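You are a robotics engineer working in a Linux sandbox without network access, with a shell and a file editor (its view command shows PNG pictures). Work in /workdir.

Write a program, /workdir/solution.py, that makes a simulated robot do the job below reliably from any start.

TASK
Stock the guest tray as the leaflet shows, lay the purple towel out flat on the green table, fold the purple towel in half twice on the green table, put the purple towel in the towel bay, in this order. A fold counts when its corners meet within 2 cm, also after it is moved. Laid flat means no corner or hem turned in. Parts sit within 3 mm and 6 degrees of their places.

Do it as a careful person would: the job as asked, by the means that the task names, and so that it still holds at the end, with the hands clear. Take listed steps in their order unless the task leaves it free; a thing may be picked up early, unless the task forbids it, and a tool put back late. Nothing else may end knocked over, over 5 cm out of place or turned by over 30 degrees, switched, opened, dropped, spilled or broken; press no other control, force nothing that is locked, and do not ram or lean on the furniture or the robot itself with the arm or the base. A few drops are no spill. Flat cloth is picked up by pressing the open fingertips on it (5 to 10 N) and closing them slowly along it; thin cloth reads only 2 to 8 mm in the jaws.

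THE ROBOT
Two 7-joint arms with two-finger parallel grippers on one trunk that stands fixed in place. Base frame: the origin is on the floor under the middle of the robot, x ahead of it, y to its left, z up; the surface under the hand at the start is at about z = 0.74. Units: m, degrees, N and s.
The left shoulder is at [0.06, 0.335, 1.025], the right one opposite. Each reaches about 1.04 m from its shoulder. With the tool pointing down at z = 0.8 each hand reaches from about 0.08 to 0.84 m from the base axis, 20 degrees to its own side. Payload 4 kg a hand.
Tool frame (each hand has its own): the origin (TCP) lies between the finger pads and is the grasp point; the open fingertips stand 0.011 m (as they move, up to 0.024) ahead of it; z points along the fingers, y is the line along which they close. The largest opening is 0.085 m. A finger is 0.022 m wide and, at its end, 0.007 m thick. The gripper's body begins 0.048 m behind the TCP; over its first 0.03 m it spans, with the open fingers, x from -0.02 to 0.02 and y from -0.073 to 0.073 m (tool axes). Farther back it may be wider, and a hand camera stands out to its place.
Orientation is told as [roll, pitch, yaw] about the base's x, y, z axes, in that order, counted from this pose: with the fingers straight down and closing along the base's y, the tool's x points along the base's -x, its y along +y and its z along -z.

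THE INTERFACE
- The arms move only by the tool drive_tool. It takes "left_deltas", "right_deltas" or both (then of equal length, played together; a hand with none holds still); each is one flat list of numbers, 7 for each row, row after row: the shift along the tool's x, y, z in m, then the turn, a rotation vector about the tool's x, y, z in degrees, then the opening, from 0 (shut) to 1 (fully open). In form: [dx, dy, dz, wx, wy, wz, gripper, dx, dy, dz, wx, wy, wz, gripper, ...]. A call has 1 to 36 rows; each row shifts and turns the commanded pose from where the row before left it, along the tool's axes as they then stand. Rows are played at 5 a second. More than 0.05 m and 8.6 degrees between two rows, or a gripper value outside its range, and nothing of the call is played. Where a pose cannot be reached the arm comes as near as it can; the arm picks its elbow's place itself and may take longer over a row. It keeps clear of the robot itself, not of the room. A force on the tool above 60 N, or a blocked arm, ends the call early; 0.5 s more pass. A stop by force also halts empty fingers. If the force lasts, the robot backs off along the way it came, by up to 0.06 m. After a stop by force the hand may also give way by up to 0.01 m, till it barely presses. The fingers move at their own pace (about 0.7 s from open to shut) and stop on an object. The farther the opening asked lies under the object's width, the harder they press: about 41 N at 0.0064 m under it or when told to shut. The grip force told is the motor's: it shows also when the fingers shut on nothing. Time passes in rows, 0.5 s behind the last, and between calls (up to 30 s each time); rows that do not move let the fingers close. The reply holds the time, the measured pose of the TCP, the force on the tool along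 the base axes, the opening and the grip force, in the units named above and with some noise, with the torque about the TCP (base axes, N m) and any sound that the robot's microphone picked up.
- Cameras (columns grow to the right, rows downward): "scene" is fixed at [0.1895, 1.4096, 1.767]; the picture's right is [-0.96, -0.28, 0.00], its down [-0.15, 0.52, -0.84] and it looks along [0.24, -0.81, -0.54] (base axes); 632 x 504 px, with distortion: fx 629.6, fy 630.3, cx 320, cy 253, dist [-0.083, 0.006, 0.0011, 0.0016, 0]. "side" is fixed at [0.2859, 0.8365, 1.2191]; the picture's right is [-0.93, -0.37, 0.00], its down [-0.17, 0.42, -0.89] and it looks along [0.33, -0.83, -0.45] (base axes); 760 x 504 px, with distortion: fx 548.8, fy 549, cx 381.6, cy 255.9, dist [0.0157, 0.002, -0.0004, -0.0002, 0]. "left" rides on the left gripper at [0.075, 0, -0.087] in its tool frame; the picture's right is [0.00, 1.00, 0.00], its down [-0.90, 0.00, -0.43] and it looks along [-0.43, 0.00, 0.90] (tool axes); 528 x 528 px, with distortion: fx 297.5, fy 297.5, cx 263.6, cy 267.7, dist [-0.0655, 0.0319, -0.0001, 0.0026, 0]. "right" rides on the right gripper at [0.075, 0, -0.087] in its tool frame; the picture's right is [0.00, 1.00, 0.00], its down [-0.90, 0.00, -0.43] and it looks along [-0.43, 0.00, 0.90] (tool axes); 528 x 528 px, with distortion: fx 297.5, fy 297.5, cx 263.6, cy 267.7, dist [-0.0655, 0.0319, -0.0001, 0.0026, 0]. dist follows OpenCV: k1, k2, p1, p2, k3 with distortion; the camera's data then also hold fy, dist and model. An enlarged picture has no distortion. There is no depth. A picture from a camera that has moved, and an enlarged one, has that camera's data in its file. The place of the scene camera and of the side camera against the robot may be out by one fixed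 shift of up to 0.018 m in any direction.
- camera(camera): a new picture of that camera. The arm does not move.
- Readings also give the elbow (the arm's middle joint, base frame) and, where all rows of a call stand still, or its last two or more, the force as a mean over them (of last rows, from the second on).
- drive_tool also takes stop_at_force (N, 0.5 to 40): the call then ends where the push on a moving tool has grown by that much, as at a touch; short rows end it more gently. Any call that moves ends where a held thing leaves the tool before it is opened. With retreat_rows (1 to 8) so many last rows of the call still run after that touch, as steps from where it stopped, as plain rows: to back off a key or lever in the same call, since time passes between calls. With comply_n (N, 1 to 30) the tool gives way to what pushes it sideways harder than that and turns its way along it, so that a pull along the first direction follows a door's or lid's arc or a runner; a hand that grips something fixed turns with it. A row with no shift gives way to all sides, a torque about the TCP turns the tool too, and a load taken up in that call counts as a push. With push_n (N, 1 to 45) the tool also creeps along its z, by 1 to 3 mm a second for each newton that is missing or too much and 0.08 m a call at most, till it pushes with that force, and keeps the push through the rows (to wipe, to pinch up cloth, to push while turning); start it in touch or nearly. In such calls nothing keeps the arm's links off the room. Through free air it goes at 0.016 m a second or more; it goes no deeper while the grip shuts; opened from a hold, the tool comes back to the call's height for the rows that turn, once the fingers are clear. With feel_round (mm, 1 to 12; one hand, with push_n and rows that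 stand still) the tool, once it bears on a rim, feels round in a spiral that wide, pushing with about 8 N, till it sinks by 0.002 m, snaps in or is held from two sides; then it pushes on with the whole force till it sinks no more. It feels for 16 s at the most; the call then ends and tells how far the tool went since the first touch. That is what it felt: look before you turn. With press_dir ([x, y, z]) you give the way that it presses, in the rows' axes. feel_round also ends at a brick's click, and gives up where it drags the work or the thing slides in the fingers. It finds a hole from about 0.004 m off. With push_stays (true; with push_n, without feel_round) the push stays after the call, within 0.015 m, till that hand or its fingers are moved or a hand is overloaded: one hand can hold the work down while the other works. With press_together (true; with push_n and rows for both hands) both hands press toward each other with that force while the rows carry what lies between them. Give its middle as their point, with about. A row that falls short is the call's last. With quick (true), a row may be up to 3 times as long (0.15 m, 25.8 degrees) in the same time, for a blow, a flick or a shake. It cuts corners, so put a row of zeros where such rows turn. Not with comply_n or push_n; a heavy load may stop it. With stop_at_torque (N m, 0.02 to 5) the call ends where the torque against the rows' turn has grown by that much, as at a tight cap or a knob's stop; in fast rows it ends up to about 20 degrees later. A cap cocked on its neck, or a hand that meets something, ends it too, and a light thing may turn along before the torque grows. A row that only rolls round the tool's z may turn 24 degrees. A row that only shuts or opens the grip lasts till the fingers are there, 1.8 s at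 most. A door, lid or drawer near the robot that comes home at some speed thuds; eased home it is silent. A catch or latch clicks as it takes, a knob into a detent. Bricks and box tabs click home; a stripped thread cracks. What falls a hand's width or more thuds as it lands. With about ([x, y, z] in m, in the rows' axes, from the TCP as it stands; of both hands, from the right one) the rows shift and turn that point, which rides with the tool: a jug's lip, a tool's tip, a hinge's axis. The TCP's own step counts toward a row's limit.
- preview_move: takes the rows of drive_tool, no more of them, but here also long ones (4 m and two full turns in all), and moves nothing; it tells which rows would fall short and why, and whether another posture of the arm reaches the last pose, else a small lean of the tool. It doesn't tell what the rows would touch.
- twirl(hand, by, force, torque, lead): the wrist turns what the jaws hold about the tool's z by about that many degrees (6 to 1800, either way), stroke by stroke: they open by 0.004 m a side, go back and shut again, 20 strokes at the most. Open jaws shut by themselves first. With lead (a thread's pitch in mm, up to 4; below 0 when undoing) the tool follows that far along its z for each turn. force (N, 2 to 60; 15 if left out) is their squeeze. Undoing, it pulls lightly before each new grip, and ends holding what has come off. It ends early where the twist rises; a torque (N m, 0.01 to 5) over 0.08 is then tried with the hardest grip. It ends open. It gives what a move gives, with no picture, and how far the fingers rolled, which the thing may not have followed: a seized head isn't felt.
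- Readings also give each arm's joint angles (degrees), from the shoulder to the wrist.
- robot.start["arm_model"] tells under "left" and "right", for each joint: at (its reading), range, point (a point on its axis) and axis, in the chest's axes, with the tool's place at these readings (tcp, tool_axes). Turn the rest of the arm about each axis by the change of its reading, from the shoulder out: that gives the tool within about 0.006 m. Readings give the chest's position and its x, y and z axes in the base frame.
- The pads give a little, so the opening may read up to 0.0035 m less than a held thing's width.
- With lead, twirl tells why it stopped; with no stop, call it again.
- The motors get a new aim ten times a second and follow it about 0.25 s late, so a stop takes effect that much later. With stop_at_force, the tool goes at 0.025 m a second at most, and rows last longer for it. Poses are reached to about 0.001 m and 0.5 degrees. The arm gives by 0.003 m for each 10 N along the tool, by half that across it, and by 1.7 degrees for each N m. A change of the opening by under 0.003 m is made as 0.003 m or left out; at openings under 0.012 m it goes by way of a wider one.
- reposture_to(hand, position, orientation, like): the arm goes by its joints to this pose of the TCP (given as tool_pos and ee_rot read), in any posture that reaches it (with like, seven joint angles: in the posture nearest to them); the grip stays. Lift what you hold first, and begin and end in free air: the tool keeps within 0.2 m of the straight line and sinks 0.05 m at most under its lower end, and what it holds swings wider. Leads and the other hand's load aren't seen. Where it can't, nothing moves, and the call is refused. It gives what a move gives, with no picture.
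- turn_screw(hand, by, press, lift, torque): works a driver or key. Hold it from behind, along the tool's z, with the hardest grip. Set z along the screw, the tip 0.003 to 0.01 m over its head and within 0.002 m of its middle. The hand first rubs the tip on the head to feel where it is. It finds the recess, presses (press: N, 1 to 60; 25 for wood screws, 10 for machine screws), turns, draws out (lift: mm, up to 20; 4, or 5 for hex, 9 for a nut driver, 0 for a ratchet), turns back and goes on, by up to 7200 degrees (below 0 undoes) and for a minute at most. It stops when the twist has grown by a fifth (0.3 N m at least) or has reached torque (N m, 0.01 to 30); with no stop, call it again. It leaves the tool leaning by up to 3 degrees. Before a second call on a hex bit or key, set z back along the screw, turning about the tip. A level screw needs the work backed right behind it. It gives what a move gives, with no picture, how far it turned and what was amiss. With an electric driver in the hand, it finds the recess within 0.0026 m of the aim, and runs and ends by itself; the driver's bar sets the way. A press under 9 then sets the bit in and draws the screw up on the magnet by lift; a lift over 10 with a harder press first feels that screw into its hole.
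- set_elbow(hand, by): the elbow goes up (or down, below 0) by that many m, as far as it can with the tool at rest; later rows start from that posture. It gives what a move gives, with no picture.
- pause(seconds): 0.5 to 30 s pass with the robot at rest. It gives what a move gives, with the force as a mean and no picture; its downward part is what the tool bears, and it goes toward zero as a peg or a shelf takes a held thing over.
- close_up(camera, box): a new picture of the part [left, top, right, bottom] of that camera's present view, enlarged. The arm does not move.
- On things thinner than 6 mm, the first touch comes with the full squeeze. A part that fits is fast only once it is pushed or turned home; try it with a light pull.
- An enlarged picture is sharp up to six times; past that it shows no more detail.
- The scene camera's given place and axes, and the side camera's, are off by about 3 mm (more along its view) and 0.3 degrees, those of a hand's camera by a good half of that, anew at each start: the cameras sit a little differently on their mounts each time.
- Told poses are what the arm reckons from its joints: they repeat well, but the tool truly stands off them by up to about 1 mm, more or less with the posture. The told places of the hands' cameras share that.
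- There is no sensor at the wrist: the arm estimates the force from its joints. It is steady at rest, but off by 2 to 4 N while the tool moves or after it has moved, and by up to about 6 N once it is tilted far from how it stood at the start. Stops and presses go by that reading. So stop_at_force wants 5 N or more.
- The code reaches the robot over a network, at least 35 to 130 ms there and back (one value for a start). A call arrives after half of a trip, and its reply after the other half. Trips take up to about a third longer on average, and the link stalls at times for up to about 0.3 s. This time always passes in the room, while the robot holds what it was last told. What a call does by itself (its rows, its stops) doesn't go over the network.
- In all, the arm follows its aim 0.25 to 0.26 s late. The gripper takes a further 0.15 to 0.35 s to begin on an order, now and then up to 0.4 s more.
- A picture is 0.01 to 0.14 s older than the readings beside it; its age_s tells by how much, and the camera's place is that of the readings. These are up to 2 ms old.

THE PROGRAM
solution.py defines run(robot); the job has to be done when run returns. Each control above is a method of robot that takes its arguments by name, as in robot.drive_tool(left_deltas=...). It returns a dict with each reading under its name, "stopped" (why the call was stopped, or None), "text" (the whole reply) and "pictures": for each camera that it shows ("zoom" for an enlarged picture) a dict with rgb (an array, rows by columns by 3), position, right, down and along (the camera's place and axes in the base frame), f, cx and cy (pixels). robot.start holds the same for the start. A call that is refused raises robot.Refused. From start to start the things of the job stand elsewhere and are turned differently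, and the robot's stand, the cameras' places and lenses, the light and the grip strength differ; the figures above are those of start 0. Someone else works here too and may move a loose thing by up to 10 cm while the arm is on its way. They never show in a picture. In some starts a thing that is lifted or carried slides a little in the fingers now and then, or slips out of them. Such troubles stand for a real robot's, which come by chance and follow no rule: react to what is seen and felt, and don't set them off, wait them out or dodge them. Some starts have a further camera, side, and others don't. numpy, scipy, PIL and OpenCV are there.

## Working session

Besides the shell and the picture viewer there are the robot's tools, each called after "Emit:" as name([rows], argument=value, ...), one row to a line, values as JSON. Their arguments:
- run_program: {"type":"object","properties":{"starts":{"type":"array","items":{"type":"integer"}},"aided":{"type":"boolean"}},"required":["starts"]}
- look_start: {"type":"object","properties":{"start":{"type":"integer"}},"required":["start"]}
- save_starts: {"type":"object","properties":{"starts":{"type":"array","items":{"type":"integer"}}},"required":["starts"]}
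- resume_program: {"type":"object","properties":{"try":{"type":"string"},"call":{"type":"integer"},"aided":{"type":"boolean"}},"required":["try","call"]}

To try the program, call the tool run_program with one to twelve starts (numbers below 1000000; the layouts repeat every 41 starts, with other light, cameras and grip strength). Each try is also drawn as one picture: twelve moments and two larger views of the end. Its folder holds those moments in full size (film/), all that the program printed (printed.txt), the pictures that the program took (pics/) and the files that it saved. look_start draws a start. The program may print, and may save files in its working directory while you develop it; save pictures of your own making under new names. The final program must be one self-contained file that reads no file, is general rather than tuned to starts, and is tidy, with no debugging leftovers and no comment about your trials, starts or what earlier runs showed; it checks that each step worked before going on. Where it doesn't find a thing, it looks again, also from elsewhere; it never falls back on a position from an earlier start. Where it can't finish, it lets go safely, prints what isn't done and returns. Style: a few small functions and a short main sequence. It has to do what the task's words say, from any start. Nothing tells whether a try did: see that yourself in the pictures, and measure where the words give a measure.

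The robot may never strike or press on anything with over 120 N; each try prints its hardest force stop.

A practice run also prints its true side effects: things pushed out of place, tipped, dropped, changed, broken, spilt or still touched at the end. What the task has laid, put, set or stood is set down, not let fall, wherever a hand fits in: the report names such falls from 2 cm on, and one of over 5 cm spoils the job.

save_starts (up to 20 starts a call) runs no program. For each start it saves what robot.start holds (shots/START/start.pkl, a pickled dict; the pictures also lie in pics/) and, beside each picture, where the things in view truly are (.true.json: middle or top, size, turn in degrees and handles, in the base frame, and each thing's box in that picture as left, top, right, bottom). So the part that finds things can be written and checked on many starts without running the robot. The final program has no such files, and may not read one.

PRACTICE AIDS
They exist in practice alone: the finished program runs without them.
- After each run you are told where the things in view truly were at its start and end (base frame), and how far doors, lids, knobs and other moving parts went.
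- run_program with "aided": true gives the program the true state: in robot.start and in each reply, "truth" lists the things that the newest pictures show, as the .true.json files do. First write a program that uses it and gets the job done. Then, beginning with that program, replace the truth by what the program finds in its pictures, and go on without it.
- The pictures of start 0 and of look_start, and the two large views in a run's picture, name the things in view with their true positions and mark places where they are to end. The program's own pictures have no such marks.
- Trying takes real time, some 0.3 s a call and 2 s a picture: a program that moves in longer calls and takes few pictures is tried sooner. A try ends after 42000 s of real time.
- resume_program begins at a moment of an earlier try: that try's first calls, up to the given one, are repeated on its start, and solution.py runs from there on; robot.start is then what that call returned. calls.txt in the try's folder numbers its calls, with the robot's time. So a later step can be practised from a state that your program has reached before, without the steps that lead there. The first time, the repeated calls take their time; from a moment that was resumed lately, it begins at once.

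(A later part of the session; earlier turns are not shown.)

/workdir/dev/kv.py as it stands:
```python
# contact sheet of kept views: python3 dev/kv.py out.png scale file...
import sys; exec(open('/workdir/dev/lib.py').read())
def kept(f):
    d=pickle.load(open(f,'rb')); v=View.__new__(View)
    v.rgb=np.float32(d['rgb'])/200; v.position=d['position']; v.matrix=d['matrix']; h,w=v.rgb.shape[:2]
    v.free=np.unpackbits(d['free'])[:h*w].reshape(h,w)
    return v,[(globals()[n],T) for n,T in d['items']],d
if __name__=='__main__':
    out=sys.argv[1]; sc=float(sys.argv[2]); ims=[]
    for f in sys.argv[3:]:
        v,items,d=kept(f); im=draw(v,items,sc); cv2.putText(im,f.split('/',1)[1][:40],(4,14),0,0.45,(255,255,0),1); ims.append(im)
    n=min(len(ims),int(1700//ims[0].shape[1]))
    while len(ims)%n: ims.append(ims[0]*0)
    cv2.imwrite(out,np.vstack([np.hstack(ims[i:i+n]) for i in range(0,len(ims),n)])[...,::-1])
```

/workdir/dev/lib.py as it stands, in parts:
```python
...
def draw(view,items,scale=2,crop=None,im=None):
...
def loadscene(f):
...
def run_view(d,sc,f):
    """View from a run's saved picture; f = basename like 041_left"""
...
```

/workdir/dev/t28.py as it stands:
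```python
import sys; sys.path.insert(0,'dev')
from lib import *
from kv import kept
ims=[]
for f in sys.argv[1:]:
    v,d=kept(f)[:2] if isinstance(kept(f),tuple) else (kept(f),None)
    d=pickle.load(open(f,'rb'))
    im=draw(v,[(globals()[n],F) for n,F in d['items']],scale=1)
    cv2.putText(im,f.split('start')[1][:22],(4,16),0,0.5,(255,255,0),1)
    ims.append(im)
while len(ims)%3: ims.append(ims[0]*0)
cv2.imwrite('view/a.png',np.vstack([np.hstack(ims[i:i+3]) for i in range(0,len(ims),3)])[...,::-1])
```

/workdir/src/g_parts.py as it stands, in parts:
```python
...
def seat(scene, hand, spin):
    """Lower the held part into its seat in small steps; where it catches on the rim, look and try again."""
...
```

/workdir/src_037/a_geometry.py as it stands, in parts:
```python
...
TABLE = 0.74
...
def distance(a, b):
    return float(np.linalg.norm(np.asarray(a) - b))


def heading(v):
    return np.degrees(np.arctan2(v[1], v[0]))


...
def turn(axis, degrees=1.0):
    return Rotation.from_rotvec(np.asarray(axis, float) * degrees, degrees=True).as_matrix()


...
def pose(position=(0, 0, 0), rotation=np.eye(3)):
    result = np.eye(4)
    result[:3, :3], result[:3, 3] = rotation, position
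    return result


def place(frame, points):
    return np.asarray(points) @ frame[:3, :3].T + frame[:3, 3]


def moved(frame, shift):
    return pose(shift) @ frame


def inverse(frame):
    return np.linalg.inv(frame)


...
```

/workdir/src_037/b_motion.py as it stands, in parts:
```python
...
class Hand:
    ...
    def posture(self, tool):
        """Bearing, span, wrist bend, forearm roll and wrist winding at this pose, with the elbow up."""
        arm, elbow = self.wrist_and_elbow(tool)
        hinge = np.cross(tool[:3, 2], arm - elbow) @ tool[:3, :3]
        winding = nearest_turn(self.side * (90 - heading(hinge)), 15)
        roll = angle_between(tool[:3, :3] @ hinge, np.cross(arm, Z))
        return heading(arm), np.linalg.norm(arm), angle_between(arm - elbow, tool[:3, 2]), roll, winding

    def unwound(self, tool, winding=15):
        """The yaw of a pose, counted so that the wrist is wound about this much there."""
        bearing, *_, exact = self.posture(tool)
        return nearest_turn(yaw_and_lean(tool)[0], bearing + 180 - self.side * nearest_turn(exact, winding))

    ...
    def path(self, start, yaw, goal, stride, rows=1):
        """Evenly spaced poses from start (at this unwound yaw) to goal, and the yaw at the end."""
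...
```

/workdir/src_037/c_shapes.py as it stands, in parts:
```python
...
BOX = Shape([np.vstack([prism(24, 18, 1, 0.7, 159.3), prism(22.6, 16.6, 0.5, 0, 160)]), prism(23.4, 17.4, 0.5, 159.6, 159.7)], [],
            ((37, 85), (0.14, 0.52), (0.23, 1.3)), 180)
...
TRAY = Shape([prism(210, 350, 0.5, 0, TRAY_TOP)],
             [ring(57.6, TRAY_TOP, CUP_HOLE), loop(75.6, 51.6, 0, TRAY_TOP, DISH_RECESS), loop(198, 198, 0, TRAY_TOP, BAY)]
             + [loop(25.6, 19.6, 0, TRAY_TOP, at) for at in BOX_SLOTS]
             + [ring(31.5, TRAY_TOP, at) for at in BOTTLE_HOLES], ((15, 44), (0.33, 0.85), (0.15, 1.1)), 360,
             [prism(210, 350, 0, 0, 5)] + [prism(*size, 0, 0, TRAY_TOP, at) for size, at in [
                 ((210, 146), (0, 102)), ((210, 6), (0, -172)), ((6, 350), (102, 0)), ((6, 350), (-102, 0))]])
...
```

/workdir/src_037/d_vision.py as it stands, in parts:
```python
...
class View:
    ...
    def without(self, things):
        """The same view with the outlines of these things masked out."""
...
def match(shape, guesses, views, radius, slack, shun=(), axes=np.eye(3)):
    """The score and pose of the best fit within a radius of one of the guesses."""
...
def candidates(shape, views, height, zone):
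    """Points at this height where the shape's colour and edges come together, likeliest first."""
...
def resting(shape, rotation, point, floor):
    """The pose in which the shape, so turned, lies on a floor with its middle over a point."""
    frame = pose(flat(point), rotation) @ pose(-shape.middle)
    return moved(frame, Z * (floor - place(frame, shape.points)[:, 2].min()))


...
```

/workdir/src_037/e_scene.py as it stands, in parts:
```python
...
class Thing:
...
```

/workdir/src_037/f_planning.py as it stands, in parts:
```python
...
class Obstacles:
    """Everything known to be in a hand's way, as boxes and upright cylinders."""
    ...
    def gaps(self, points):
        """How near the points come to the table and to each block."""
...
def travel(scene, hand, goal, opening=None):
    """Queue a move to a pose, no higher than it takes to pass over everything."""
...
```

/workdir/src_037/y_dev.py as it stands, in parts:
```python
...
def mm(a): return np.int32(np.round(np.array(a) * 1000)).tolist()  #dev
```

View /workdir/view/a.png

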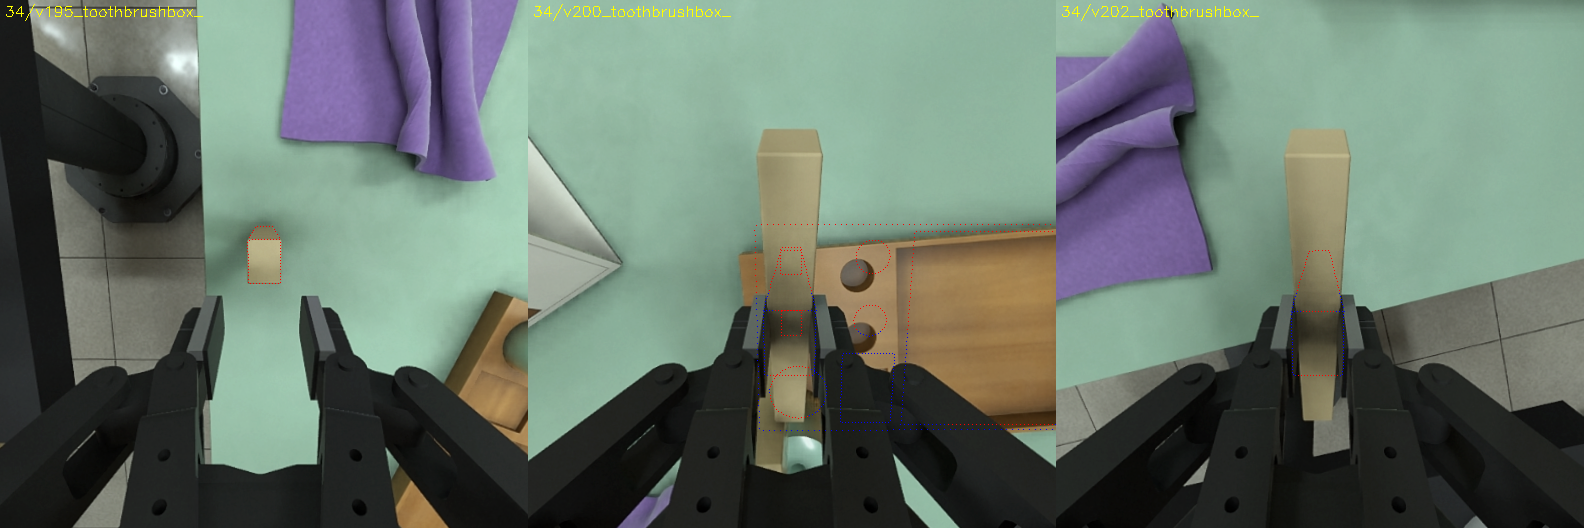

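```bash
cd /workdir && cat > dev/t38.py <<'E'
import sys; sys.path.insert(0,'dev')
from lib import *
from kv import kept
sc=loadscene('runs/037_start34/s160.pkl'); hand=sc.arms.right
b1,b2=sc.parts[2:4]; b1.seated=True; b1.frame=sc.seat(b1)
v,items,d=kept('runs/037_start34/v200_toothbrushbox_seat.pkl'); goal=d['tools']['right']; hand.held=d['held']['right']; hand.load=b2; hand.opening=0.0135
b2.frame=kept('runs/037_start34/v195_toothbrushbox_close.pkl')[1][0][1]
hand.aim=moved(b2.frame@inverse(hand.held),0.024*Z); hand.yaw=hand.unwound(hand.aim); a=hand.aim
t=time.time(); travel(sc,hand,goal); print('time',time.time()-t)
ob=Obstacles(sc,but=b2,towel=True)
for r in hand.rows:
    a=a@pose(r[:3],turn(r[3:6])); P=place(a@hand.held,BOX.points)
    print(mm(a[:3,3]),'span %.3f'%hand.posture(a)[1],'gap',mm(ob.gaps(P).min()))
E
python3 dev/t38.py; python3 dev/t33.py runs/037_start34/s217.pkl; python3 - <<'E'
import sys; sys.path.insert(0,'dev')
from lib import *
import os
d='runs/037_start34'; f=d+'/s217.pkl'; n=217; sc=loadscene(f)
pics=sorted(p for p in glob.glob(d+'/pics/*.json') if 'true' not in p and ('left' in p or 'right' in p))
calls=[l for l in open(d+'/calls.txt')]
k=sum(1 for l in calls if 'camera' in l and int(l.split()[0])<=n)
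names=[os.path.basename(p)[:-5] for p in pics if not os.path.basename(p).startswith('000')][k-6:k]
views=[run_view(d,sc,x) for x in names]
T=resting(BOX,turn(Z,178)@turn(Y,90),np.array([0.412,-0.212,0]),TABLE)
ims=[draw(v,[],1) for v in views]
cv2.imwrite('view/a.png',np.vstack([np.hstack(ims[:3]),np.hstack(ims[3:])])[...,::-1])
zone=ndimage.binary_dilation(sc.table,iterations=6)
print(candidates(BOX,views,0.757,zone)[:8])
E
```

```text
time 0.10810422897338867
[425, -220, 937] span 0.424 gap 48
[425, -220, 961] span 0.436 gap 71
[425, -220, 985] span 0.449 gap 95
[425, -220, 1008] span 0.463 gap 118
[425, -220, 1032] span 0.478 gap 142
[425, -220, 1055] span 0.493 gap 165
[425, -220, 1079] span 0.509 gap 189
[425, -220, 1079] span 0.509 gap 189
[447, -229, 1079] span 0.523 gap 189
[469, -238, 1079] span 0.536 gap 188
[490, -247, 1079] span 0.549 gap 188
[512, -256, 1079] span 0.563 gap 188
[534, -265, 1079] span 0.576 gap 188
[555, -273, 1079] span 0.590 gap 188
[577, -282, 1079] span 0.604 gap 188
[599, -291, 1079] span 0.617 gap 188
[621, -300, 1079] span 0.631 gap 188
[642, -309, 1079] span 0.645 gap 188
[664, -318, 1079] span 0.658 gap 188
[686, -327, 1079] span 0.672 gap 188
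[707, -336, 1079] span 0.686 gap 188
[729, -345, 1079] span 0.700 gap 31
[751, -354, 1079] span 0.714 gap 24
[773, -363, 1079] span 0.728 gap 24
[773, -363, 1079] span 0.728 gap 24
[780, -363, 1058] span 0.725 gap 4
[787, -362, 1038] span 0.722 gap 1
[794, -362, 1017] span 0.720 gap 8
[802, -362, 996] span 0.719 gap 15
[809, -362, 976] span 0.718 gap 22
[816, -362, 955] span 0.718 gap 28
[823, -362, 934] span 0.719 gap 19
[823, -362, 934] span 0.719 gap 19
037_start34/s217.pkl tooth 0.52 407mm t97/4 9s !!! | soap  0.84 3mm t11/7 0s | soap 0.91 2mm t5/0 0s | shamp 0.62 3mm t0/0 2s | body  0.81 2mm t0/0 0s
[[ 0.952  0.136  0.757]
 [ 0.816 -0.328  0.757]
 [ 0.992 -0.088  0.757]
 [ 0.66  -0.312  0.757]
 [ 0.404 -0.208  0.757]
 [ 0.752 -0.628  0.757]
 [ 0.572 -0.564  0.757]
 [ 0.448  0.432  0.757]]
```

View /workdir/view/a.png

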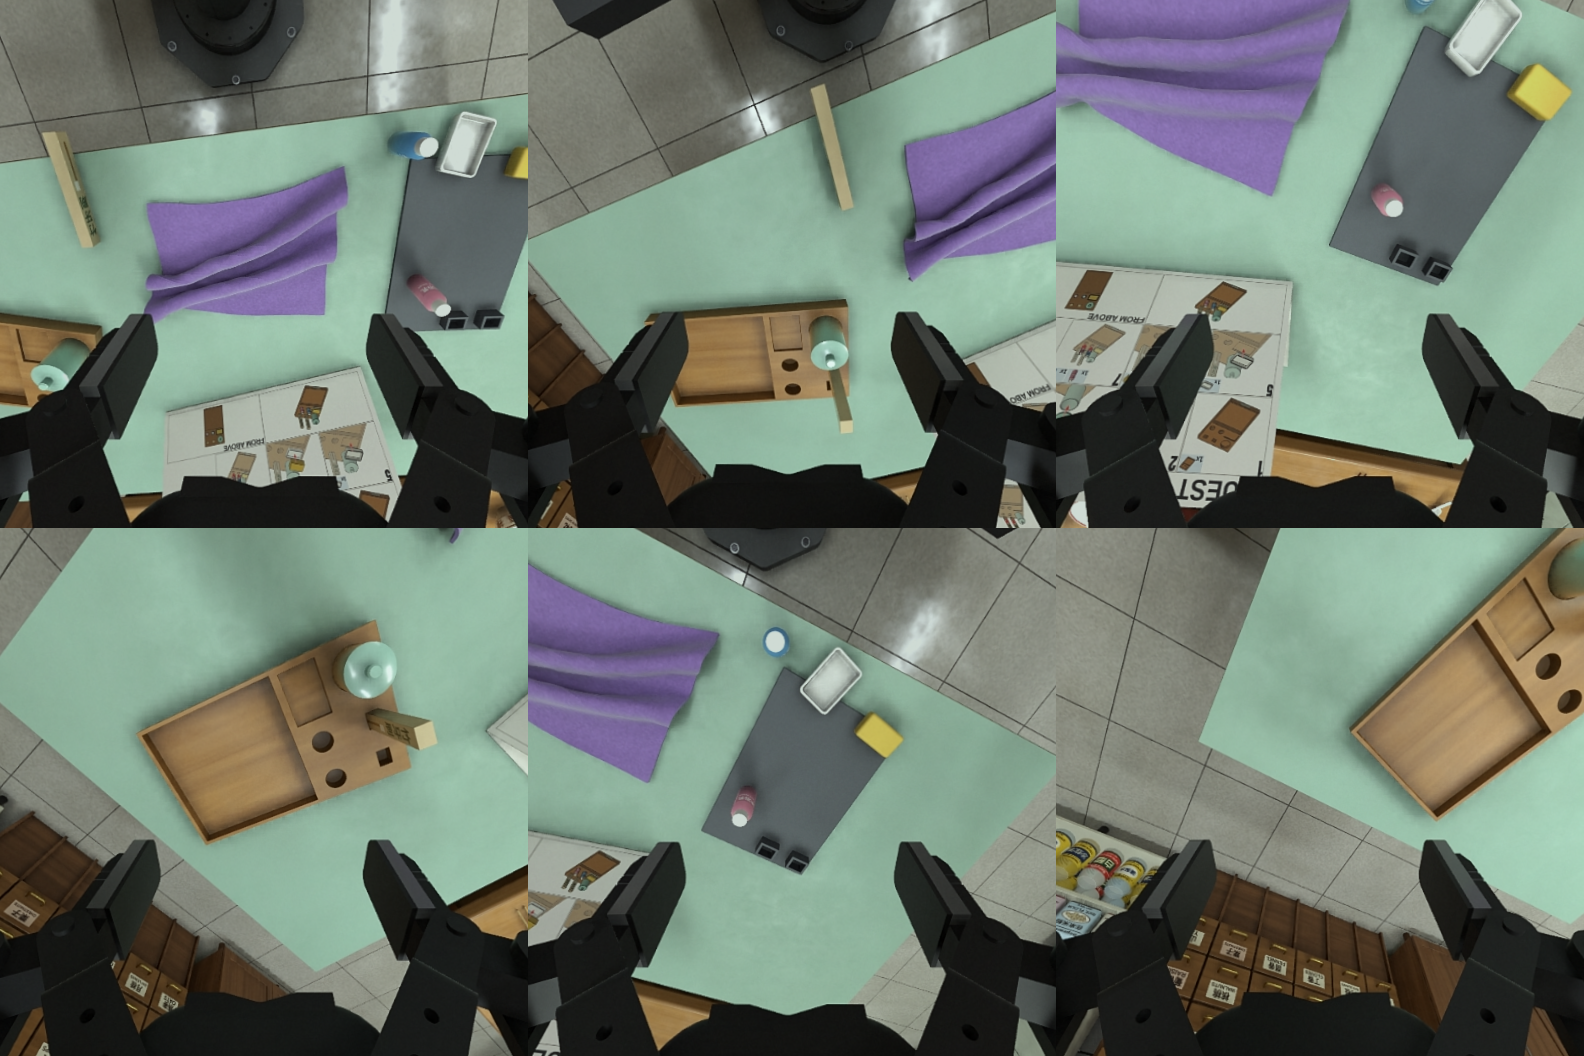

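```bash
cd /workdir && grep -B7 -A4 "tray is no longer" runs/037_start36/log.txt | cut -c1-210; python3 - <<'E'
import glob,re,collections,numpy as np
st=collections.defaultdict(list)
for f in sorted(glob.glob('runs/03[5-7]_start*/log.txt')):
    for l in open(f):
        m=re.match(r'\[.*?\] in hand (.*?) ([\d.]+) \[.*slid ([\d.]+)',l)
        if m: st[m.group(1)].append(max(float(m.group(2)),float(m.group(3))))
for k,v in st.items(): print(k,len(v),np.sort(v)[:8],np.median(v))
E
```

```text
[119 236 661] seat toothbrush box 4.68 grip [ -0.  -15.4 132. ] yaw -90.0 tilt 135.0
[122 246 685] close toothbrush box [np.float64(0.93)] [ 484.  -160.1  739.8] yaw 45.8 tilt 0.5
[122 246 685]   level 0.92 [ 484.5 -160.1  740. ] yaw 45.3 tilt 0.1 TRUE err [ 0.6 -1.   0. ] yaw -135.0 tilt 0 z 0.82
[125 252 699] grip toothbrush box 0.024 0.0234 16.9 [ 0.3 -0.1 -1.3] r[0.4 0.3 0. ] [0.9, 52.9, 1.2, 73.3, -30.8, 89.1, -34.2]
[128 261 728] in hand toothbrush box 0.81 [0.1 0.3 0.7] r[ 0.  -0.2 -0. ] | slid 0.85 [-8.2  0.6  2. ] r[-0.2 -3.   0.2]
[128 261 728]    exp TRUE err [-0.1 -1.6 -0.2] yaw 128.0 tilt 0 z 0.864 fit [-0.1 -1.3 -0.8] y slid [2.1 0.5 3.9] yaw 
[128 261 728] tray 0.55 [ 669.4 -579.2  739.8] yaw -51.6 tilt 0.0 moved [-6, -11]
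[128 261 728] Trouble: Trouble('the tray is no longer where it was')
[131 270 758] in hand toothbrush box 0.78 [-0.3  0.2  0.4] r[-0.  -0.4 -0. ] | slid 0.83 [-8.8 -0.   6.3] r[ 0.  -5.1 -0. ]
[131 270 758]    exp TRUE err [ 0.  -0.8 -0.5] yaw 165.0 tilt 0 z 0.844 fit [-0.2 -0.8 -0.6] y slid [0.9 2.7 0.9] yaw 
[133 274 767] set down -0.9 [-0.3, -1.0, 0.6]
[147 292 813] update tray 0.89 [ 671.  -578.7  739.6] yaw -52.0 tilt 0.3
--
[148 292 820] seat toothbrush box 4.44 grip [ -0.  -15.4 132. ] yaw -90.0 tilt 135.0
[151 302 839] close toothbrush box [np.float64(0.85)] [ 483.6 -162.7  742.3] yaw -14.7 tilt 1.7
[151 302 839]   level 0.89 [ 484.3 -160.5  740. ] yaw -15.1 tilt 0.1 TRUE err [ 0.4 -0.5 -0. ] yaw 165.0 tilt 0 z 0.82
[154 308 853] grip toothbrush box 0.024 0.0234 16.6 [-0.7 -0.9 -0.9] r[ 0.1  0.2 -0.1] [-7.1, 33.4, 2.5, 121.0, -72.1, 49.0, -34.7]
[157 317 887] in hand toothbrush box 0.81 [-0.2  1.3  0.8] r[-0.4  0.1  0.2] | slid 0.82 [-8.7  0.8  7.6] r[ 0. -8. -0.]
[157 317 887]    exp TRUE err [ 0.5 -0.9 -0.4] yaw 128.0 tilt 0 z 0.863 fit [ 0.7  0.1 -0.8] y slid [ 0.3 -0.  -0.4] y
[157 317 887] tray 0.54 [ 669.3 -578.9  739.5] yaw -51.7 tilt 0.3 moved [-16, -2]
[157 317 887] Trouble: Trouble('the tray is no longer where it was')
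[160 327 922] in hand toothbrush box 0.83 [ 0.1 -0.2 -0.2] r[-0.1  0.2  0. ] | slid 0.86 [-8.4  0.3  5.9] r[-0.3 -5.5  0.2]
[160 327 922]    exp TRUE err [ 0.7  0.  -0.4] yaw 165.0 tilt 0 z 0.842 fit [ 1.  -0.  -0.3] y slid [1.5 2.2 1. ] yaw 
[162 330 932] set down -0.5 [-0.5, -1.0, 1.4]
[176 348 977] update tray 0.88 [ 670.9 -578.9  739.4] yaw -52.0 tilt 0.3
cup 77 [0.58 0.72 0.74 0.74 0.75 0.75 0.75 0.75] 0.81
lid 66 [0.55 0.56 0.58 0.59 0.6  0.6  0.61 0.61] 0.65
toothbrush box 305 [0.29 0.31 0.55 0.61 0.62 0.62 0.62 0.63] 0.82
soap dish 72 [0.65 0.67 0.73 0.75 0.76 0.77 0.77 0.77] 0.84
soap 91 [0.46 0.47 0.47 0.47 0.5  0.52 0.54 0.57] 0.93
shampoo 53 [0.53 0.55 0.58 0.59 0.78 0.79 0.79 0.8 ] 0.83
body wash 72 [0.73 0.74 0.74 0.75 0.76 0.76 0.77 0.77] 0.83
```

```bash
cd /workdir && python3 dev/t28.py runs/037_start36/v128_toothbrushbox_seat.pkl runs/037_start36/v157_toothbrushbox_seat.pkl $(ls runs/037_start36/v1[89]*_toothbrushbox_seat.pkl | head -1); python3 - <<'E'
import glob,re,collections,numpy as np
v=[]
for f in sorted(glob.glob('runs/03[67]_start*/log.txt')):
    for l in open(f):
        m=re.match(r'\[(\d+).*?\] tray ([\d.]+) .*moved (.*)',l)
        if m and float(m.group(2))<0.8: print(f[5:-8],m.groups())
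E
```

```text
036_start10 ('328', '0.74', '[8, -1]')
036_start15 ('274', '0.77', '[24, -33]')
036_start15 ('403', '0.7', '[-1, 6]')
036_start15 ('424', '0.73', '[6, 7]')
036_start2 ('373', '0.52', '[7, -2]')
036_start24 ('374', '0.46', '[-1, 0]')
036_start3 ('292', '0.59', '[2, -3]')
036_start7 ('569', '0.67', '[-1, 0]')
037_start26 ('327', '0.66', '[2, -2]')
037_start27 ('369', '0.63', '[3, 2]')
037_start34 ('200', '0.4', '[-99, 84]')
037_start36 ('128', '0.55', '[-6, -11]')
037_start36 ('157', '0.54', '[-16, -2]')
037_start36 ('382', '0.6', '[0, 0]')
037_start39 ('336', '0.64', '[-1, 0]')
```

View /workdir/view/a.png

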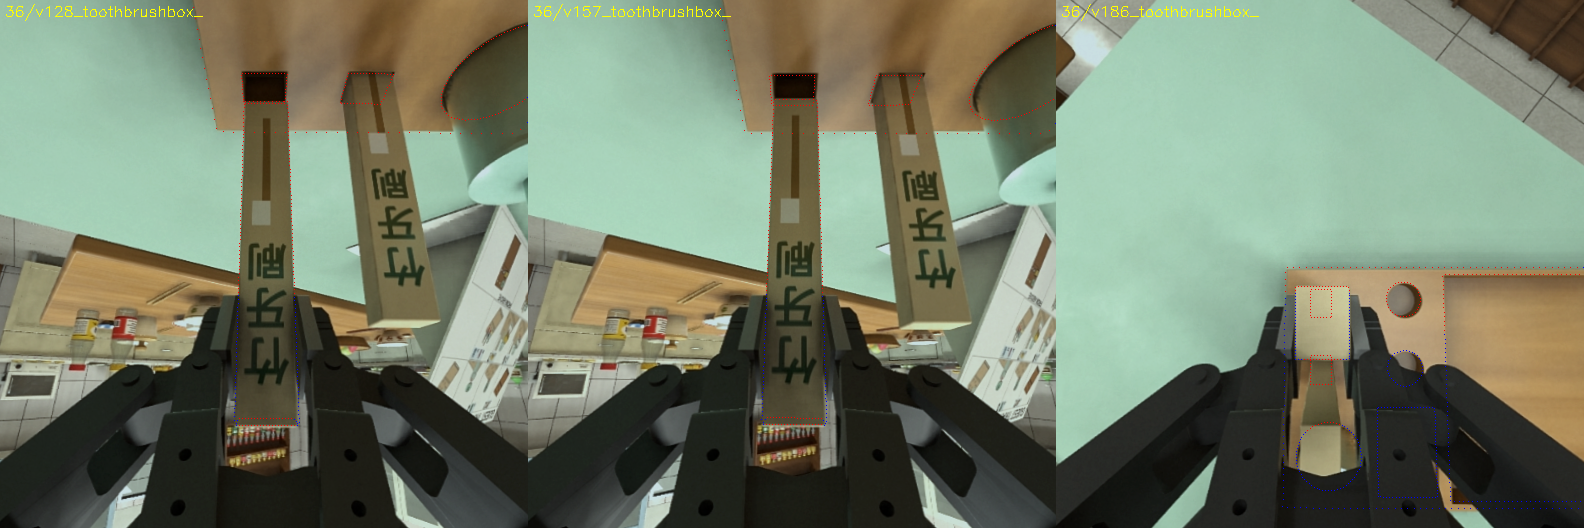

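```bash
cd /workdir && cat > dev/t39.py <<'E'
import sys; sys.path.insert(0,'dev')
from lib import *
from kv import kept
rng=np.random.default_rng(0); fs=sorted(glob.glob('runs/037_start*/v*_seat.pkl')); rng.shuffle(fs); out=[]
for f in fs[:60]:
    v,items,d=kept(f); T=items[1][1]; v=v.without([Thing('x',items[0][0],items[0][1])])
    for k in range(4):
        a=rng.uniform(0,360) if k<2 else heading(T[:3,k-2])+rng.choice((0,180))+rng.normal()*4; r=rng.uniform(0.02,0.1)
        G=moved(T,turn(Z,a)@X*r); s,F=match(TRAY,[G],[v],0.01,(5,5,0.5,0.1,0.1,2))
        out.append((k>=2,s,distance(F[:3,3],G[:3,3]),distance(F[:3,3],T[:3,3])))
o=np.array(out); o=o[o[:,3]>0.004]
for k in(0,1): print(k,np.sort(o[o[:,0]==k][:,1])[::-1][:14].round(2), (o[o[:,0]==k][np.argsort(-o[o[:,0]==k][:,1])][:14,2]*1000).round())
E
python3 dev/t39.py; grep -h "lowered" runs/03[5-7]_start*/log.txt | sed -E 's/.*lowered ([a-z ]+) (-?[0-9.]+) .*/\2 \1/' | sort -n | head -8; grep -n "sight_tray" src/*.py
```

```text
0 [0.49 0.41 0.39 0.39 0.38 0.38 0.37 0.36 0.36 0.36 0.35 0.35 0.34 0.34] [21. 15.  6. 19. 20. 15. 15. 16. 17. 10. 17. 13.  6. 13.]
1 [0.58 0.54 0.5  0.5  0.49 0.42 0.41 0.4  0.4  0.4  0.39 0.39 0.38 0.38] [ 4. 15. 20. 18. 16. 15.  7. 12.  3. 14. 21. 12.  6.  2.]
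-8.4 lid
-8.3 lid
-1.9 lid
-1.7 soap dish
-1.7 soap dish
-1.4 soap
-1.4 soap dish
-1.4 soap dish
src/g_parts.py:172:def sight_tray(scene, view, spot, enough=0.7):
src/g_parts.py:189:    sight_tray(scene, view, hand.load.seat[:2])
src/h_towel.py:347:    sight_tray(scene, view, BAY, 0.3)
```

```bash
cd /workdir && cat src/h_towel.py
```

```text
# ---------------------------------------------------------------- the towel

SIDE, LAYER = 0.317, 0.006
BITE = 0.05  # how far the jaws are open when they come down on an edge
OUTSIDE = 0.004  # how far outside an edge the outer finger comes down
FLAP = 0.045  # how far a pinched edge unrolls when it is let go
SKEWS = (0.015, 0.004)  # how far the left and the right corner are led to the right in the first fold
LAYING_LEANS = sorted((max(along - 10, 2 * (10 - along)) + 3 * abs(across), along, across)
                      for along in range(-20, 41, 5) for across in range(-18, 19, 6))
PACKET = Shape([prism(175, 100, 0, 0, 120)], [], None, 180)  # the folded towel, hanging from the jaws


@dataclass
class Outline:
    """The towel from above. Its corners run far left, near left, near right, far right."""
    corners: np.ndarray
    area: float
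    rim: np.ndarray

    @property
    def middle(self):
        return self.corners.mean(0)

    @property
    def lengths(self):
        return np.linalg.norm(self.corners - np.roll(self.corners, -1, axis=0), axis=1)

    def ends(self, side):
        return self.corners[side % 4], self.corners[(side + 1) % 4]

    def outward(self, side):
        first, last = self.ends(side)
        return np.cross(unit(last - first), Z)

    def edge(self, point, outward):
        """How far out the towel reaches on a finger's breadth, along the line through a point."""
        near = self.rim[abs((self.rim - point) @ np.cross(Z, outward)) < 0.011]
        return point + outward * ((near - point) @ outward).max()

    def shown_in(self, view, height):
        """Whether the towel still ends here, as far as the view tells."""
        inward = 0.012 * unit(self.middle - self.rim)
        inside, outside = self.rim + Z * height + inward, self.rim + Z * height - inward
        purple = view.coloured(TOWEL_COLOUR)
        agree = (sample(purple, view.project(inside)) - sample(purple, view.project(outside)))[view.sees(inside) & view.sees(outside)]
        note('shown', len(agree), round(float(agree.mean()), 2))  #dev
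        return agree.sum() >= 0.6 * len(agree)

    def measures(self, depth, width, tolerance):
        """Whether it is a full rectangle of this size."""
        diagonals = np.linalg.norm(self.corners[:2] - self.corners[2:], axis=1)
        return (abs(self.lengths - (depth, width, depth, width)).max() < tolerance and np.ptp(diagonals) < 2 * tolerance
                and abs(self.area - depth * width) < tolerance * (depth + width))


LEFT, NEAR, RIGHT, FAR = range(4)


@dataclass
class Pinch:
    """One hand's hold on an edge of the towel: the outer finger comes down beside it, the inner one on it."""
    hand: Hand
    edge: np.ndarray
    outward: np.ndarray
    sense: int  # on which side the hand's camera is
    width: float
    layers: int = 1

    def tool(self, tips, outward=None, tilt=0):
        """The pose with the shut fingertips at this point."""
        outward = self.outward if outward is None else outward
        return backed(tool_pose(tips, heading(outward) + 90 * self.sense, np.cross(Z, outward) * tilt), tip_ahead(0))

    @property
    def flap(self):
        """How much of the towel comes into the jaws."""
        return self.width - OUTSIDE

    def closing(self, width):
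        """The pose at this opening with the inner finger on its spot and the outer one low over the table."""
        tilt = np.radians(5 * self.layers)
        tilt = min(tilt, 0.003 * self.layers / max(width, 0.001))
        inner = self.edge - self.outward * self.flap + Z * (0.0035 * self.layers)
        middle = inner + (self.outward * np.cos(tilt) - Z * np.sin(tilt)) * width / 2
        return backed(self.tool(middle, tilt=np.degrees(tilt)), tip_ahead(width) - tip_ahead(0))

    @property
    def start(self):
        return self.closing(self.width)


def sharpened(corner, neighbours, rim):
    """Where the two edges meet that run from a rounded corner toward its neighbours."""
    normals, offsets = [], []
    for neighbour in neighbours:
        along = unit(neighbour - corner)
        ahead, aside = (rim - corner) @ along, (rim - corner) @ (-along[1], along[0])
        near = rim[(0.008 < ahead) & (ahead < 0.045) & (abs(aside) < 0.007)]
        if len(near) < 10:
            return corner
        normals.append(np.linalg.svd(near - near.mean(0))[2][1])
        offsets.append(normals[-1] @ near.mean(0))
    meeting = np.linalg.lstsq(normals, offsets, rcond=None)[0]
    return meeting if distance(meeting, corner) < 0.008 else corner


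def trace(scene, views, height):
    """The outline, in these views, of the towel with its edges at this height."""
    steps = np.arange(-0.3, 0.3, 0.001)
    points = GRID[scene.towel].mean(0) + steps[:, None, None] * X + steps[:, None] * Y + height * Z
    patch = largest(overhead(views, [view.coloured(TOWEL_COLOUR) for view in views], points) > 0.6)
    if patch.sum() < 5000:
        raise Trouble('the towel is not to be seen')
    patch = ndimage.binary_fill_holes(patch)
    rim = points[ndimage.binary_dilation(patch) & ~patch][:, :2]
    hull = cv2.approxPolyDP(cv2.convexHull(np.float32(rim)), 0.001, True)[:, 0]
    rough = np.array(max(itertools.combinations(hull, 4), key=lambda four: cv2.contourArea(np.array(four))), float)
    rough = np.roll(rough, -rough.sum(1).argmax(), axis=0)
    corners = [sharpened(rough[i], rough[[i - 1, i - 3]], rim) for i in range(4)]
    return Outline(np.insert(corners, 2, TABLE, axis=1), patch.sum() * 1e-6, np.insert(rim, 2, TABLE, axis=1))


def look_at_towel(scene, layers):
    """Look down on the towel with both cameras."""
    for _ in range(2):
        if not scene.towel.any():
            raise Trouble('the towel is not to be seen')
        middle = GRID[scene.towel].mean(0)
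        for hand in scene.arms.hands:
            over = tool_pose(flat(middle) + (0, 0.145 * hand.side, 1.06), 90 * hand.side)
            travel(scene, hand, within_reach(hand, over), JAWS)
        scene.arms.play()
        views = [scene.look(hand) for hand in scene.arms.hands]
        scene.map_table(views)
        if scene.towel.any() and distance(GRID[scene.towel].mean(0), middle) < 0.06:
            break
    outline = trace(scene, views, LAYER * layers)
    tnote('look', outline, views)  #dev
    return outline


def together(goals, stride=0.02):
    """Queue straight moves that the hands begin and end together."""
    rows = max(len(hand.path(hand.aim, hand.yaw, goal, stride)[0]) for hand, goal in goals.items())
    for hand, goal in goals.items():
        hand.go(goal, rows=rows)


def take(scene, pinches, outline=None):
    """Press the open fingertips down, and draw the outer finger in while the inner one holds still."""
    for pinch in pinches:
        travel(scene, pinch.hand, backed(pinch.start, 0.06), pinch.width)
    scene.arms.play()
    for pinch in pinches:
        pinch.hand.arrive()
    if outline and not outline.shown_in(scene.look(pinch.hand), LAYER * pinch.layers):
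        raise Trouble('the towel is no longer where it was')
    together({pinch.hand: moved(pinch.start, 0.002 * Z) for pinch in pinches})
    scene.arms.play()
    for pinch in pinches:
        widths = pinch.width * np.clip(np.arange(13, -4, -1) / 11, 0, 1)
        offset = pinch.hand.aim @ inverse(pinch.start)
        for leading, width in zip(widths[1:], widths):
            pinch.hand.step(offset @ pinch.closing((leading + width) / 2), width)
    scene.arms.play(push_n=7)
    tnote('pinched', [(p.hand.name, p.hand.reading('width'), p.hand.reading('force'), np.round(p.hand.aim[:3, 3], 4), round((p.edge - place(p.hand.aim, 0.024 * Z)) @ p.outward, 4), p.hand.reading('joint angles')) for p in pinches])  #dev
    if any(pinch.hand.reading('width') < min(0.0026 * pinch.layers, 0.008) for pinch in pinches):
        raise Trouble('the fingers missed the towel')


def let_go(scene, hands, *strokes):
    """Open the jaws in strokes, each a shift of the hands and an opening, and rise."""
    for hand in hands:
        for shift, width in strokes:
            start, opening = hand.aim, max(hand.opening, hand.reading('width'))
            for part in (1 / 4, 2 / 4, 3 / 4, 1, 1):
                hand.step(within_reach(hand, moved(start, shift * part)), opening + (width - opening) * part)
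        for rise, stride in ((0.03, 0.01), (0.05, 0.025)):
            hand.go(within_reach(hand, moved(hand.aim, rise * Z)), stride=stride)
    scene.arms.play()
    tnote('let go')  #dev


def unroll(scene, hands, onward):
    """Let go of an edge that has been turned over: it is curled up in the jaws, and has to unroll onward."""
    let_go(scene, hands, (-0.018 * onward, 0.043), (0.045 * onward + 0.004 * Z, 0.06))


def hem_pinches(scene, outline, side, insets, width):
    """Both hands' holds on the near or far hem, so far from its left and right end."""
    ends = sorted(outline.ends(side), key=lambda corner: -corner[1])
    along, outward = unit(ends[0] - ends[1]), outline.outward(side)
    return [Pinch(hand, outline.edge(end - along * inset * hand.side, outward), outward, hand.side * int(np.sign(outward[0])), width)
            for hand, end, inset in zip(scene.arms.hands, ends, insets)]


def flat_spot(scene):
    """The pose of the square of table where the spread towel has most room and both hands reach it."""
    free = scene.table
    for thing in (scene.tray, scene.board, scene.leaflet):
        free = free & ~np.asarray(thing.covers(GRID))
    room = np.minimum(ndimage.distance_transform_edt(free) * CELL, 0.035)
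    room += 0.1 * np.minimum(ndimage.distance_transform_edt(~scene.tray.covers(GRID)) * CELL, 0.1)
    middles, best = GRID[::2, ::2].reshape(-1, 3), (-np.inf, None)
    square = np.array([turn(Z, yaw) @ (0.5, at, 0) for yaw in range(0, 360, 90) for at in np.arange(-0.5, 0.5, 0.1)]) * SIDE
    for yaw in range(-20, 21, 5):
        cells = (middles[:, None] + square @ turn(Z, yaw).T - GRID[0, 0])[..., 1::-1] / CELL
        worth = sample(np.float32(room), cells).min(1) - 1e-4 * abs(yaw) - 0.02 * middles[:, 0]
        for hand in scene.arms.hands:
            far, near = (np.linalg.norm(flat(middles + turn(Z, yaw) @ (ahead, 0.13 * hand.side, 0) - hand.shoulder), axis=1)
                         for ahead in (0.14, -0.12))
            worth -= np.maximum(far - 0.7, 0) + np.maximum(0.29 - near, 0)
        best = max(best, (worth.max(), pose(middles[worth.argmax()], turn(Z, yaw))), key=by_score)
    note('flat spot', round(best[0], 4), show(best[1]))  #dev
    return best[1]


def draw_out(scene, outline, lift):
    """Take the near hem with both hands and draw the towel out over the table, if need be after lifting it clear."""
    spot, insets = flat_spot(scene), (0.02, 0.02) if lift else (0.06, 0.016)
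    pinches = hem_pinches(scene, outline, NEAR, insets, BITE if lift else 0.047)
    take(scene, pinches)
    span = min(distance(pinches[0].edge, pinches[1].edge) + 0.01, SIDE - sum(insets) - 0.004)
    hanging = SIDE - BITE

    def carry(back, height, stride):
        tips = [(SIDE / 2 - back, (insets[1] - insets[0] + span * hand.side) / 2, height) for hand in scene.arms.hands]
        together({pinch.hand: within_reach(pinch.hand, pinch.tool(place(spot, tip), -spot[:3, 0], 90 * max(height - 0.03, 0)))
                  for pinch, tip in zip(pinches, tips)}, stride)

    together({pinch.hand: moved(pinch.hand.aim, 0.02 * Z) for pinch in pinches}, 0.01)
    if lift:
        carry(SIDE / 2 - place(inverse(spot), outline.middle)[0], hanging + 0.03, 0.025)
        carry(-0.015, hanging + 0.03, 0.025)
        carry(-0.015, hanging + 0.01, 0.025)
        carry(hanging - 0.025, 0.03, 0.02)
    carry(hanging, 0.03, 0.012)
    carry(hanging, 0.015, 0.012)
    scene.arms.play()
    tnote('laid')  #dev
    let_go(scene, scene.arms.hands, (0 * Z, 0.05))


def lay_flat(scene):
    """Draw the towel out till it lies flat, and tell its outline."""
    for attempt in range(5):
        outline = look_at_towel(scene, 1)
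        if outline.measures(SIDE, SIDE, 0.018):
            return outline
        draw_out(scene, outline, lift=attempt > 0)
    raise Trouble('the towel does not lie flat')


def turn_over(scene, pinches, targets, height):
    """Carry the pinched edge in an arc, till the fingertips stand over the targets at this height."""
    starts = [place(pinch.hand.aim, tip_ahead(0) * Z) for pinch in pinches]
    for angle in np.linspace(0, np.pi, 17)[1:]:
        part, rise = (1 - np.cos(angle)) / 2, Z * (0.105 * np.sin(angle) + height)
        together({pinch.hand: pinch.tool(start + ((target - start) * part + rise) * angle / np.pi)
                  for pinch, start, target in zip(pinches, starts, targets)}, 0.04)
    scene.arms.play()
    tnote('turned')  #dev


def fold_toward(scene):
    """The first fold, once the towel lies flat: both hands lay the far hem on the near one.

    The upper layer goes a little to the right, since it gains on the lower one in the second fold.
    """
    outline = lay_flat(scene)
    pinches = hem_pinches(scene, outline, FAR, (0.016, 0.016), BITE)
    take(scene, pinches, outline)
    onward = outline.outward(NEAR)
    right = np.cross(Z, onward)
    targets = [corner - onward * FLAP + right * (0.016 * hand.side + skew)
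               for hand, corner, skew in zip(scene.arms.hands, outline.ends(NEAR), SKEWS)]
    turn_over(scene, pinches, targets, 0.022)
    unroll(scene, scene.arms.hands, onward)


def ease(obstacles, pinch, tools):
    """How well a hand gets to these poses: clear of everything, and well within its reach."""
    points = hand_points(round(1000 * pinch.width))
    gap = min(min(obstacles.gaps(place(tool, points))[1:], default=1) for tool in tools)
    _, spans, _, _, windings = zip(*map(pinch.hand.posture, tools))
    strain = 0.1 * max(max(spans) - 0.66, 0) + 1e-4 * max(np.abs(windings).max() - 120, 0)
    return min(gap, 0.02) - strain - sum(not pinch.hand.reaches(tool) for tool in tools)


def fold_across(scene):
    """The second fold: one hand lays the left end on the right one, so that the near corners meet."""
    outline = look_at_towel(scene, 2)
    if not outline.measures(SIDE / 2, SIDE, 0.03):
        raise Trouble('the towel is not folded in half')
    outward = np.cross(outline.outward(NEAR), Z)
    left, right = (outline.edge(corner - 0.012 * outline.outward(NEAR), outward * side)
                   for corner, side in zip(outline.ends(NEAR), (1, -1)))
    edge = outline.edge(np.mean(outline.ends(LEFT), axis=0), outward)
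    target = edge - outward * ((2 * edge - left - right) @ outward - FLAP + 0.002)
    options = [Pinch(hand, edge, outward, sense, BITE, 2) for hand in scene.arms.hands for sense in (1, -1)]
    obstacles = Obstacles(scene)
    pinch = max(options, key=lambda option: ease(obstacles, option, [option.start, option.tool(target + 0.03 * Z)]))
    park(scene, pinch.hand.other)
    take(scene, [pinch], outline)
    turn_over(scene, [pinch], [target], 0.034)
    unroll(scene, [pinch.hand], -outward)


def laying(pinch, outline, tips, outward):
    """The poses that lay the hanging towel down till the fingertips are over a point, and what their leans cost."""
    hanging = (pinch.edge - outline.edge(pinch.edge, -pinch.outward)) @ pinch.outward - pinch.flap
    yaw, way, cost = heading(outward) + 90 * pinch.sense, [], 0
    for ahead, height in [(-hanging, hanging + 0.05), (-hanging, hanging + 0.02), (-0.03, 0.045), (0, 0.02)]:
        for awkwardness, along, across in LAYING_LEANS:
            lean = along * np.cross(Z, outward) + across * outward
            tool = backed(tool_pose(tips + outward * ahead + Z * height, yaw, lean), tip_ahead(0))
            if pinch.hand.reaches(tool):
                break
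        way.append(tool)
        cost += awkwardness
    return way, cost


def plan_stowing(scene, outline):
    """The best hold on the folded towel's open end, the way it then points in the bay, and the poses that lay it there."""
    hand, obstacles = scene.arms.right, Obstacles(scene)
    outward = unit(np.mean(outline.ends(RIGHT), axis=0) - np.mean(outline.ends(LEFT), axis=0))
    edge = outline.edge(outline.middle + 0.01 * outline.outward(NEAR), outward)
    options = []
    for sense, quarter in itertools.product((1, -1), range(4)):
        pinch = Pinch(hand, edge, outward, sense, 0.078, 4)
        tips = (edge - outward * (pinch.flap - 0.008) - outline.middle) @ turn(Z, heading(outward))
        laid = scene.bay @ pose(rotation=turn(Z, 90 * quarter))
        way, leaning = laying(pinch, outline, place(laid, tips), laid[:3, 0])
        turning = abs(hand.unwound(way[0]) - hand.unwound(pinch.start))
        options.append((ease(obstacles, pinch, [pinch.start, *way]) - 2e-5 * turning - 5e-5 * leaning, pinch, laid[:3, 0], way))
    note('stow options', [round(float(o[0]), 4) for o in options], [np.int32(yaw_and_lean(t)[1] @ pose(rotation=turn(Z, heading(max(options, key=by_score)[2])))[:3, :2]).tolist() for t in max(options, key=by_score)[3]])  #dev
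    return max(options, key=by_score)[1:]


def lies_in_bay(scene):
    """Look down on the bay, find the tray again, and tell whether the towel lies within the bay's walls."""
    hand, middle = scene.arms.right, scene.bay[:3, 3]
    travel(scene, hand, within_reach(hand, tool_pose(middle + 0.28 * Z, heading(middle - hand.shoulder))), JAWS).arrive()
    view = scene.look(hand)
    sight_tray(scene, view, BAY, 0.3)
    if sample(view.coloured(TOWEL_COLOUR), view.project(place(scene.bay, loop(150, 150, 40, 15)))).mean() < 0.3:
        return False
    scene.map_table([view])
    outline = trace(scene, [view], 0.02)
    tnote('stowed', outline, [view])  #dev
    note('in bay', mm(place(inverse(scene.bay), outline.rim).min(0)), mm(place(inverse(scene.bay), outline.rim).max(0)))  #dev
    if abs(place(inverse(scene.bay), outline.rim)).max() > 0.106:
        raise Trouble('the towel lies over the wall of the bay')
    return True


def stow(scene):
    """Take the folded towel by its open end, which keeps the layers together, and lay it into the bay spine first."""
    hand = scene.arms.right
    if lies_in_bay(scene):
        return
    outline = look_at_towel(scene, 4)
    if not outline.measures(SIDE / 2, SIDE / 2, 0.035):
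        raise Trouble('the towel is not folded in half twice')
    pinch, onward, way = plan_stowing(scene, outline)
    park(scene, hand.other)
    take(scene, [pinch], outline)
    for tool in laying(pinch, outline, pinch.edge - pinch.outward * pinch.flap, pinch.outward)[0][::-1]:
        hand.go(tool, stride=0.018)
    hand.play()
    tnote('lifted')  #dev
    hand.load, hand.held, scene.towel = Thing('towel', PACKET), np.eye(4), np.zeros_like(scene.towel)
    travel(scene, hand, way[0]).play()
    tnote('over')  #dev
    for tool in way[1:]:
        hand.go(tool, stride=0.015)
    hand.play()
    tnote('in')  #dev
    hand.load = None
    let_go(scene, [hand], (0.025 * onward + 0.005 * Z, 0.06))
    note('bay', show(scene.bay), 'outward', np.round(onward, 2))  #dev
    if not lies_in_bay(scene):
        raise Trouble('the towel has not reached the bay')
```

```bash
cd /workdir && grep -B9 -A4 "lowered lid -8" runs/03[5-7]_start*/log.txt | cut -c1-220
```

```text
runs/035_start24/log.txt-[262 440 1540] grip lid 0.015 0.0156 19.0 [-0.2 -0.4 -0.3] r[ 0.1 -0.1  0.2] [20.0, 38.7, -17.3, 115.8, 55.2, 26.9, 82.1]
runs/035_start24/log.txt-[264 445 1556] in hand lid 0.74 [ 0.8  0.1 -0.3] r[ 0.  0. -0.] | slid 0.75 [ 1.4  0.1 -0. ] r[ 0.1  1.8 -0. ]
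runs/035_start24/log.txt-[264 445 1556]    exp TRUE err [1.  0.1 0.3] yaw -75.0 tilt 0 z 0.859 fit [0.1 0.3 0.4] yaw  slid [ 0.1  0.3 -0. ] y
runs/035_start24/log.txt-[264 445 1556] tray 0.92 [ 670.3 -318.3  739.6] yaw -96.4 tilt 0.1 moved [1, 11]
runs/035_start24/log.txt-[266 447 1564] in hand lid 0.73 [-0.1 -0.2 -0.1] r[ 0.  0. -0.] | slid 0.74 [-0.1 -0.2  1. ] r[ 0.  1. -0.]
runs/035_start24/log.txt-[266 447 1564]    exp TRUE err [-0.2 -0.   0.1] yaw -75.0 tilt 0 z 0.851 fit [-0.2 -0.2  0.2] y slid [ 0.4 -0.2 -0.8] y
runs/035_start24/log.txt-[266 447 1564] tray 0.91 [ 669.6 -318.3  739.5] yaw -96.4 tilt 0.1 moved [-5, 0]
runs/035_start24/log.txt-[267 448 1567]    step [-0.3  0.4  0.2] r[-0.  -0.3  0.2]
runs/035_start24/log.txt-[268 449 1569]    step [-0.2 -0.2  0.4] r[-0.1 -0.1  0.2]
runs/035_start24/log.txt:[269 452 1576] lowered lid -8.4 [ 1.8 -0.2  8.2] r[ 0.2  0.2 -0.3] [-1.8, -0.4, -1.5] [-4.6, 64.3, -34.9, 43.1, 38.7, 65.9, 152.9]
runs/035_start24/log.txt-[270 453 1580] TRUTH moved green cup lid [0.81, -0.27, 0.772] -74.0 12
runs/035_start24/log.txt-[274 455 1587] check lid 0.16 [79, 31, 63] 1.7 one view [79, 34, 62] 1.5 TRUE err [ 8.3  1.3 71.3] yaw -74.0 tilt 12 z 0.772
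runs/035_start24/log.txt-[274 455 1587] Trouble: Trouble('the lid does not sit in its place')
runs/035_start24/log.txt-[285 466 1616] update tray 0.85 [ 670.1 -319.4  739.2] yaw -96.4 tilt 0.0
--
runs/035_start24/log.txt-[313 520 1767]    -> [-6.8, 65.0, -46.6, 40.8, 49.0, 71.7, 150.4]
runs/035_start24/log.txt-[314 520 1768] in hand lid 0.73 [ 0.3  0.1 -0.2] r[ 0.  0. -0.] | slid 0.74 [-0.5 -0.2  1. ] r[ 0.1 -0.7 -0. ]
runs/035_start24/log.txt-[314 520 1768]    exp TRUE err [0.6 0.8 0.1] yaw -59.0 tilt 0 z 0.859 fit [0.3 0.9 0.2] yaw  slid [ 1.1  0.6 -0.7] y
runs/035_start24/log.txt-[314 520 1768] tray 0.91 [ 670.4 -318.2  739.7] yaw -96.4 tilt 0.1 moved [2, 16]
runs/035_start24/log.txt-[316 521 1774] in hand lid 0.73 [-0.  -0.  -0.1] r[ 0.  0. -0.] | slid 0.74 [ 0.7  0.1 -0.1] r[ 0.  2. -0.]
runs/035_start24/log.txt-[316 521 1774]    exp TRUE err [0.6 0.2 0.1] yaw -59.0 tilt 0 z 0.851 fit [0.5 0.1 0.2] yaw  slid [ 0.3  0.3 -0.1] y
runs/035_start24/log.txt-[316 521 1774] tray 0.91 [ 670.4 -318.3  739.9] yaw -96.4 tilt 0.0 moved [2, -2]
runs/035_start24/log.txt-[317 522 1777]    step [ 0.1 -0.4 -0.1] r[ 0.1  0.  -0.1]
runs/035_start24/log.txt-[318 523 1780]    step [ 0.4 -0.4  0. ] r[ 0.1  0.  -0.1]
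runs/035_start24/log.txt:[319 526 1787] lowered lid -8.3 [1.9 0.2 8. ] r[-0.2 -0.3  0. ] [-2.0, 0.1, -0.8] [-7.8, 66.1, -45.8, 44.8, 49.6, 67.1, 148.3]
runs/035_start24/log.txt-[324 530 1797] check lid 0.17 [82, 38, 59] 0.7 one view [81, 38, 60] 1.1 TRUE err [ 7.6  4.9 71.9] yaw -69.0 tilt 7 z 0.771
runs/035_start24/log.txt-[324 530 1797] Trouble: Trouble('the lid does not sit in its place')
runs/035_start24/log.txt-[335 540 1826] update tray 0.87 [ 670.4 -319.7  739. ] yaw -96.5 tilt 0.1
runs/035_start24/log.txt-[335 540 1826] update board 0.75 [621.7 325.7 738.5] yaw 91.5 tilt 0.4
```

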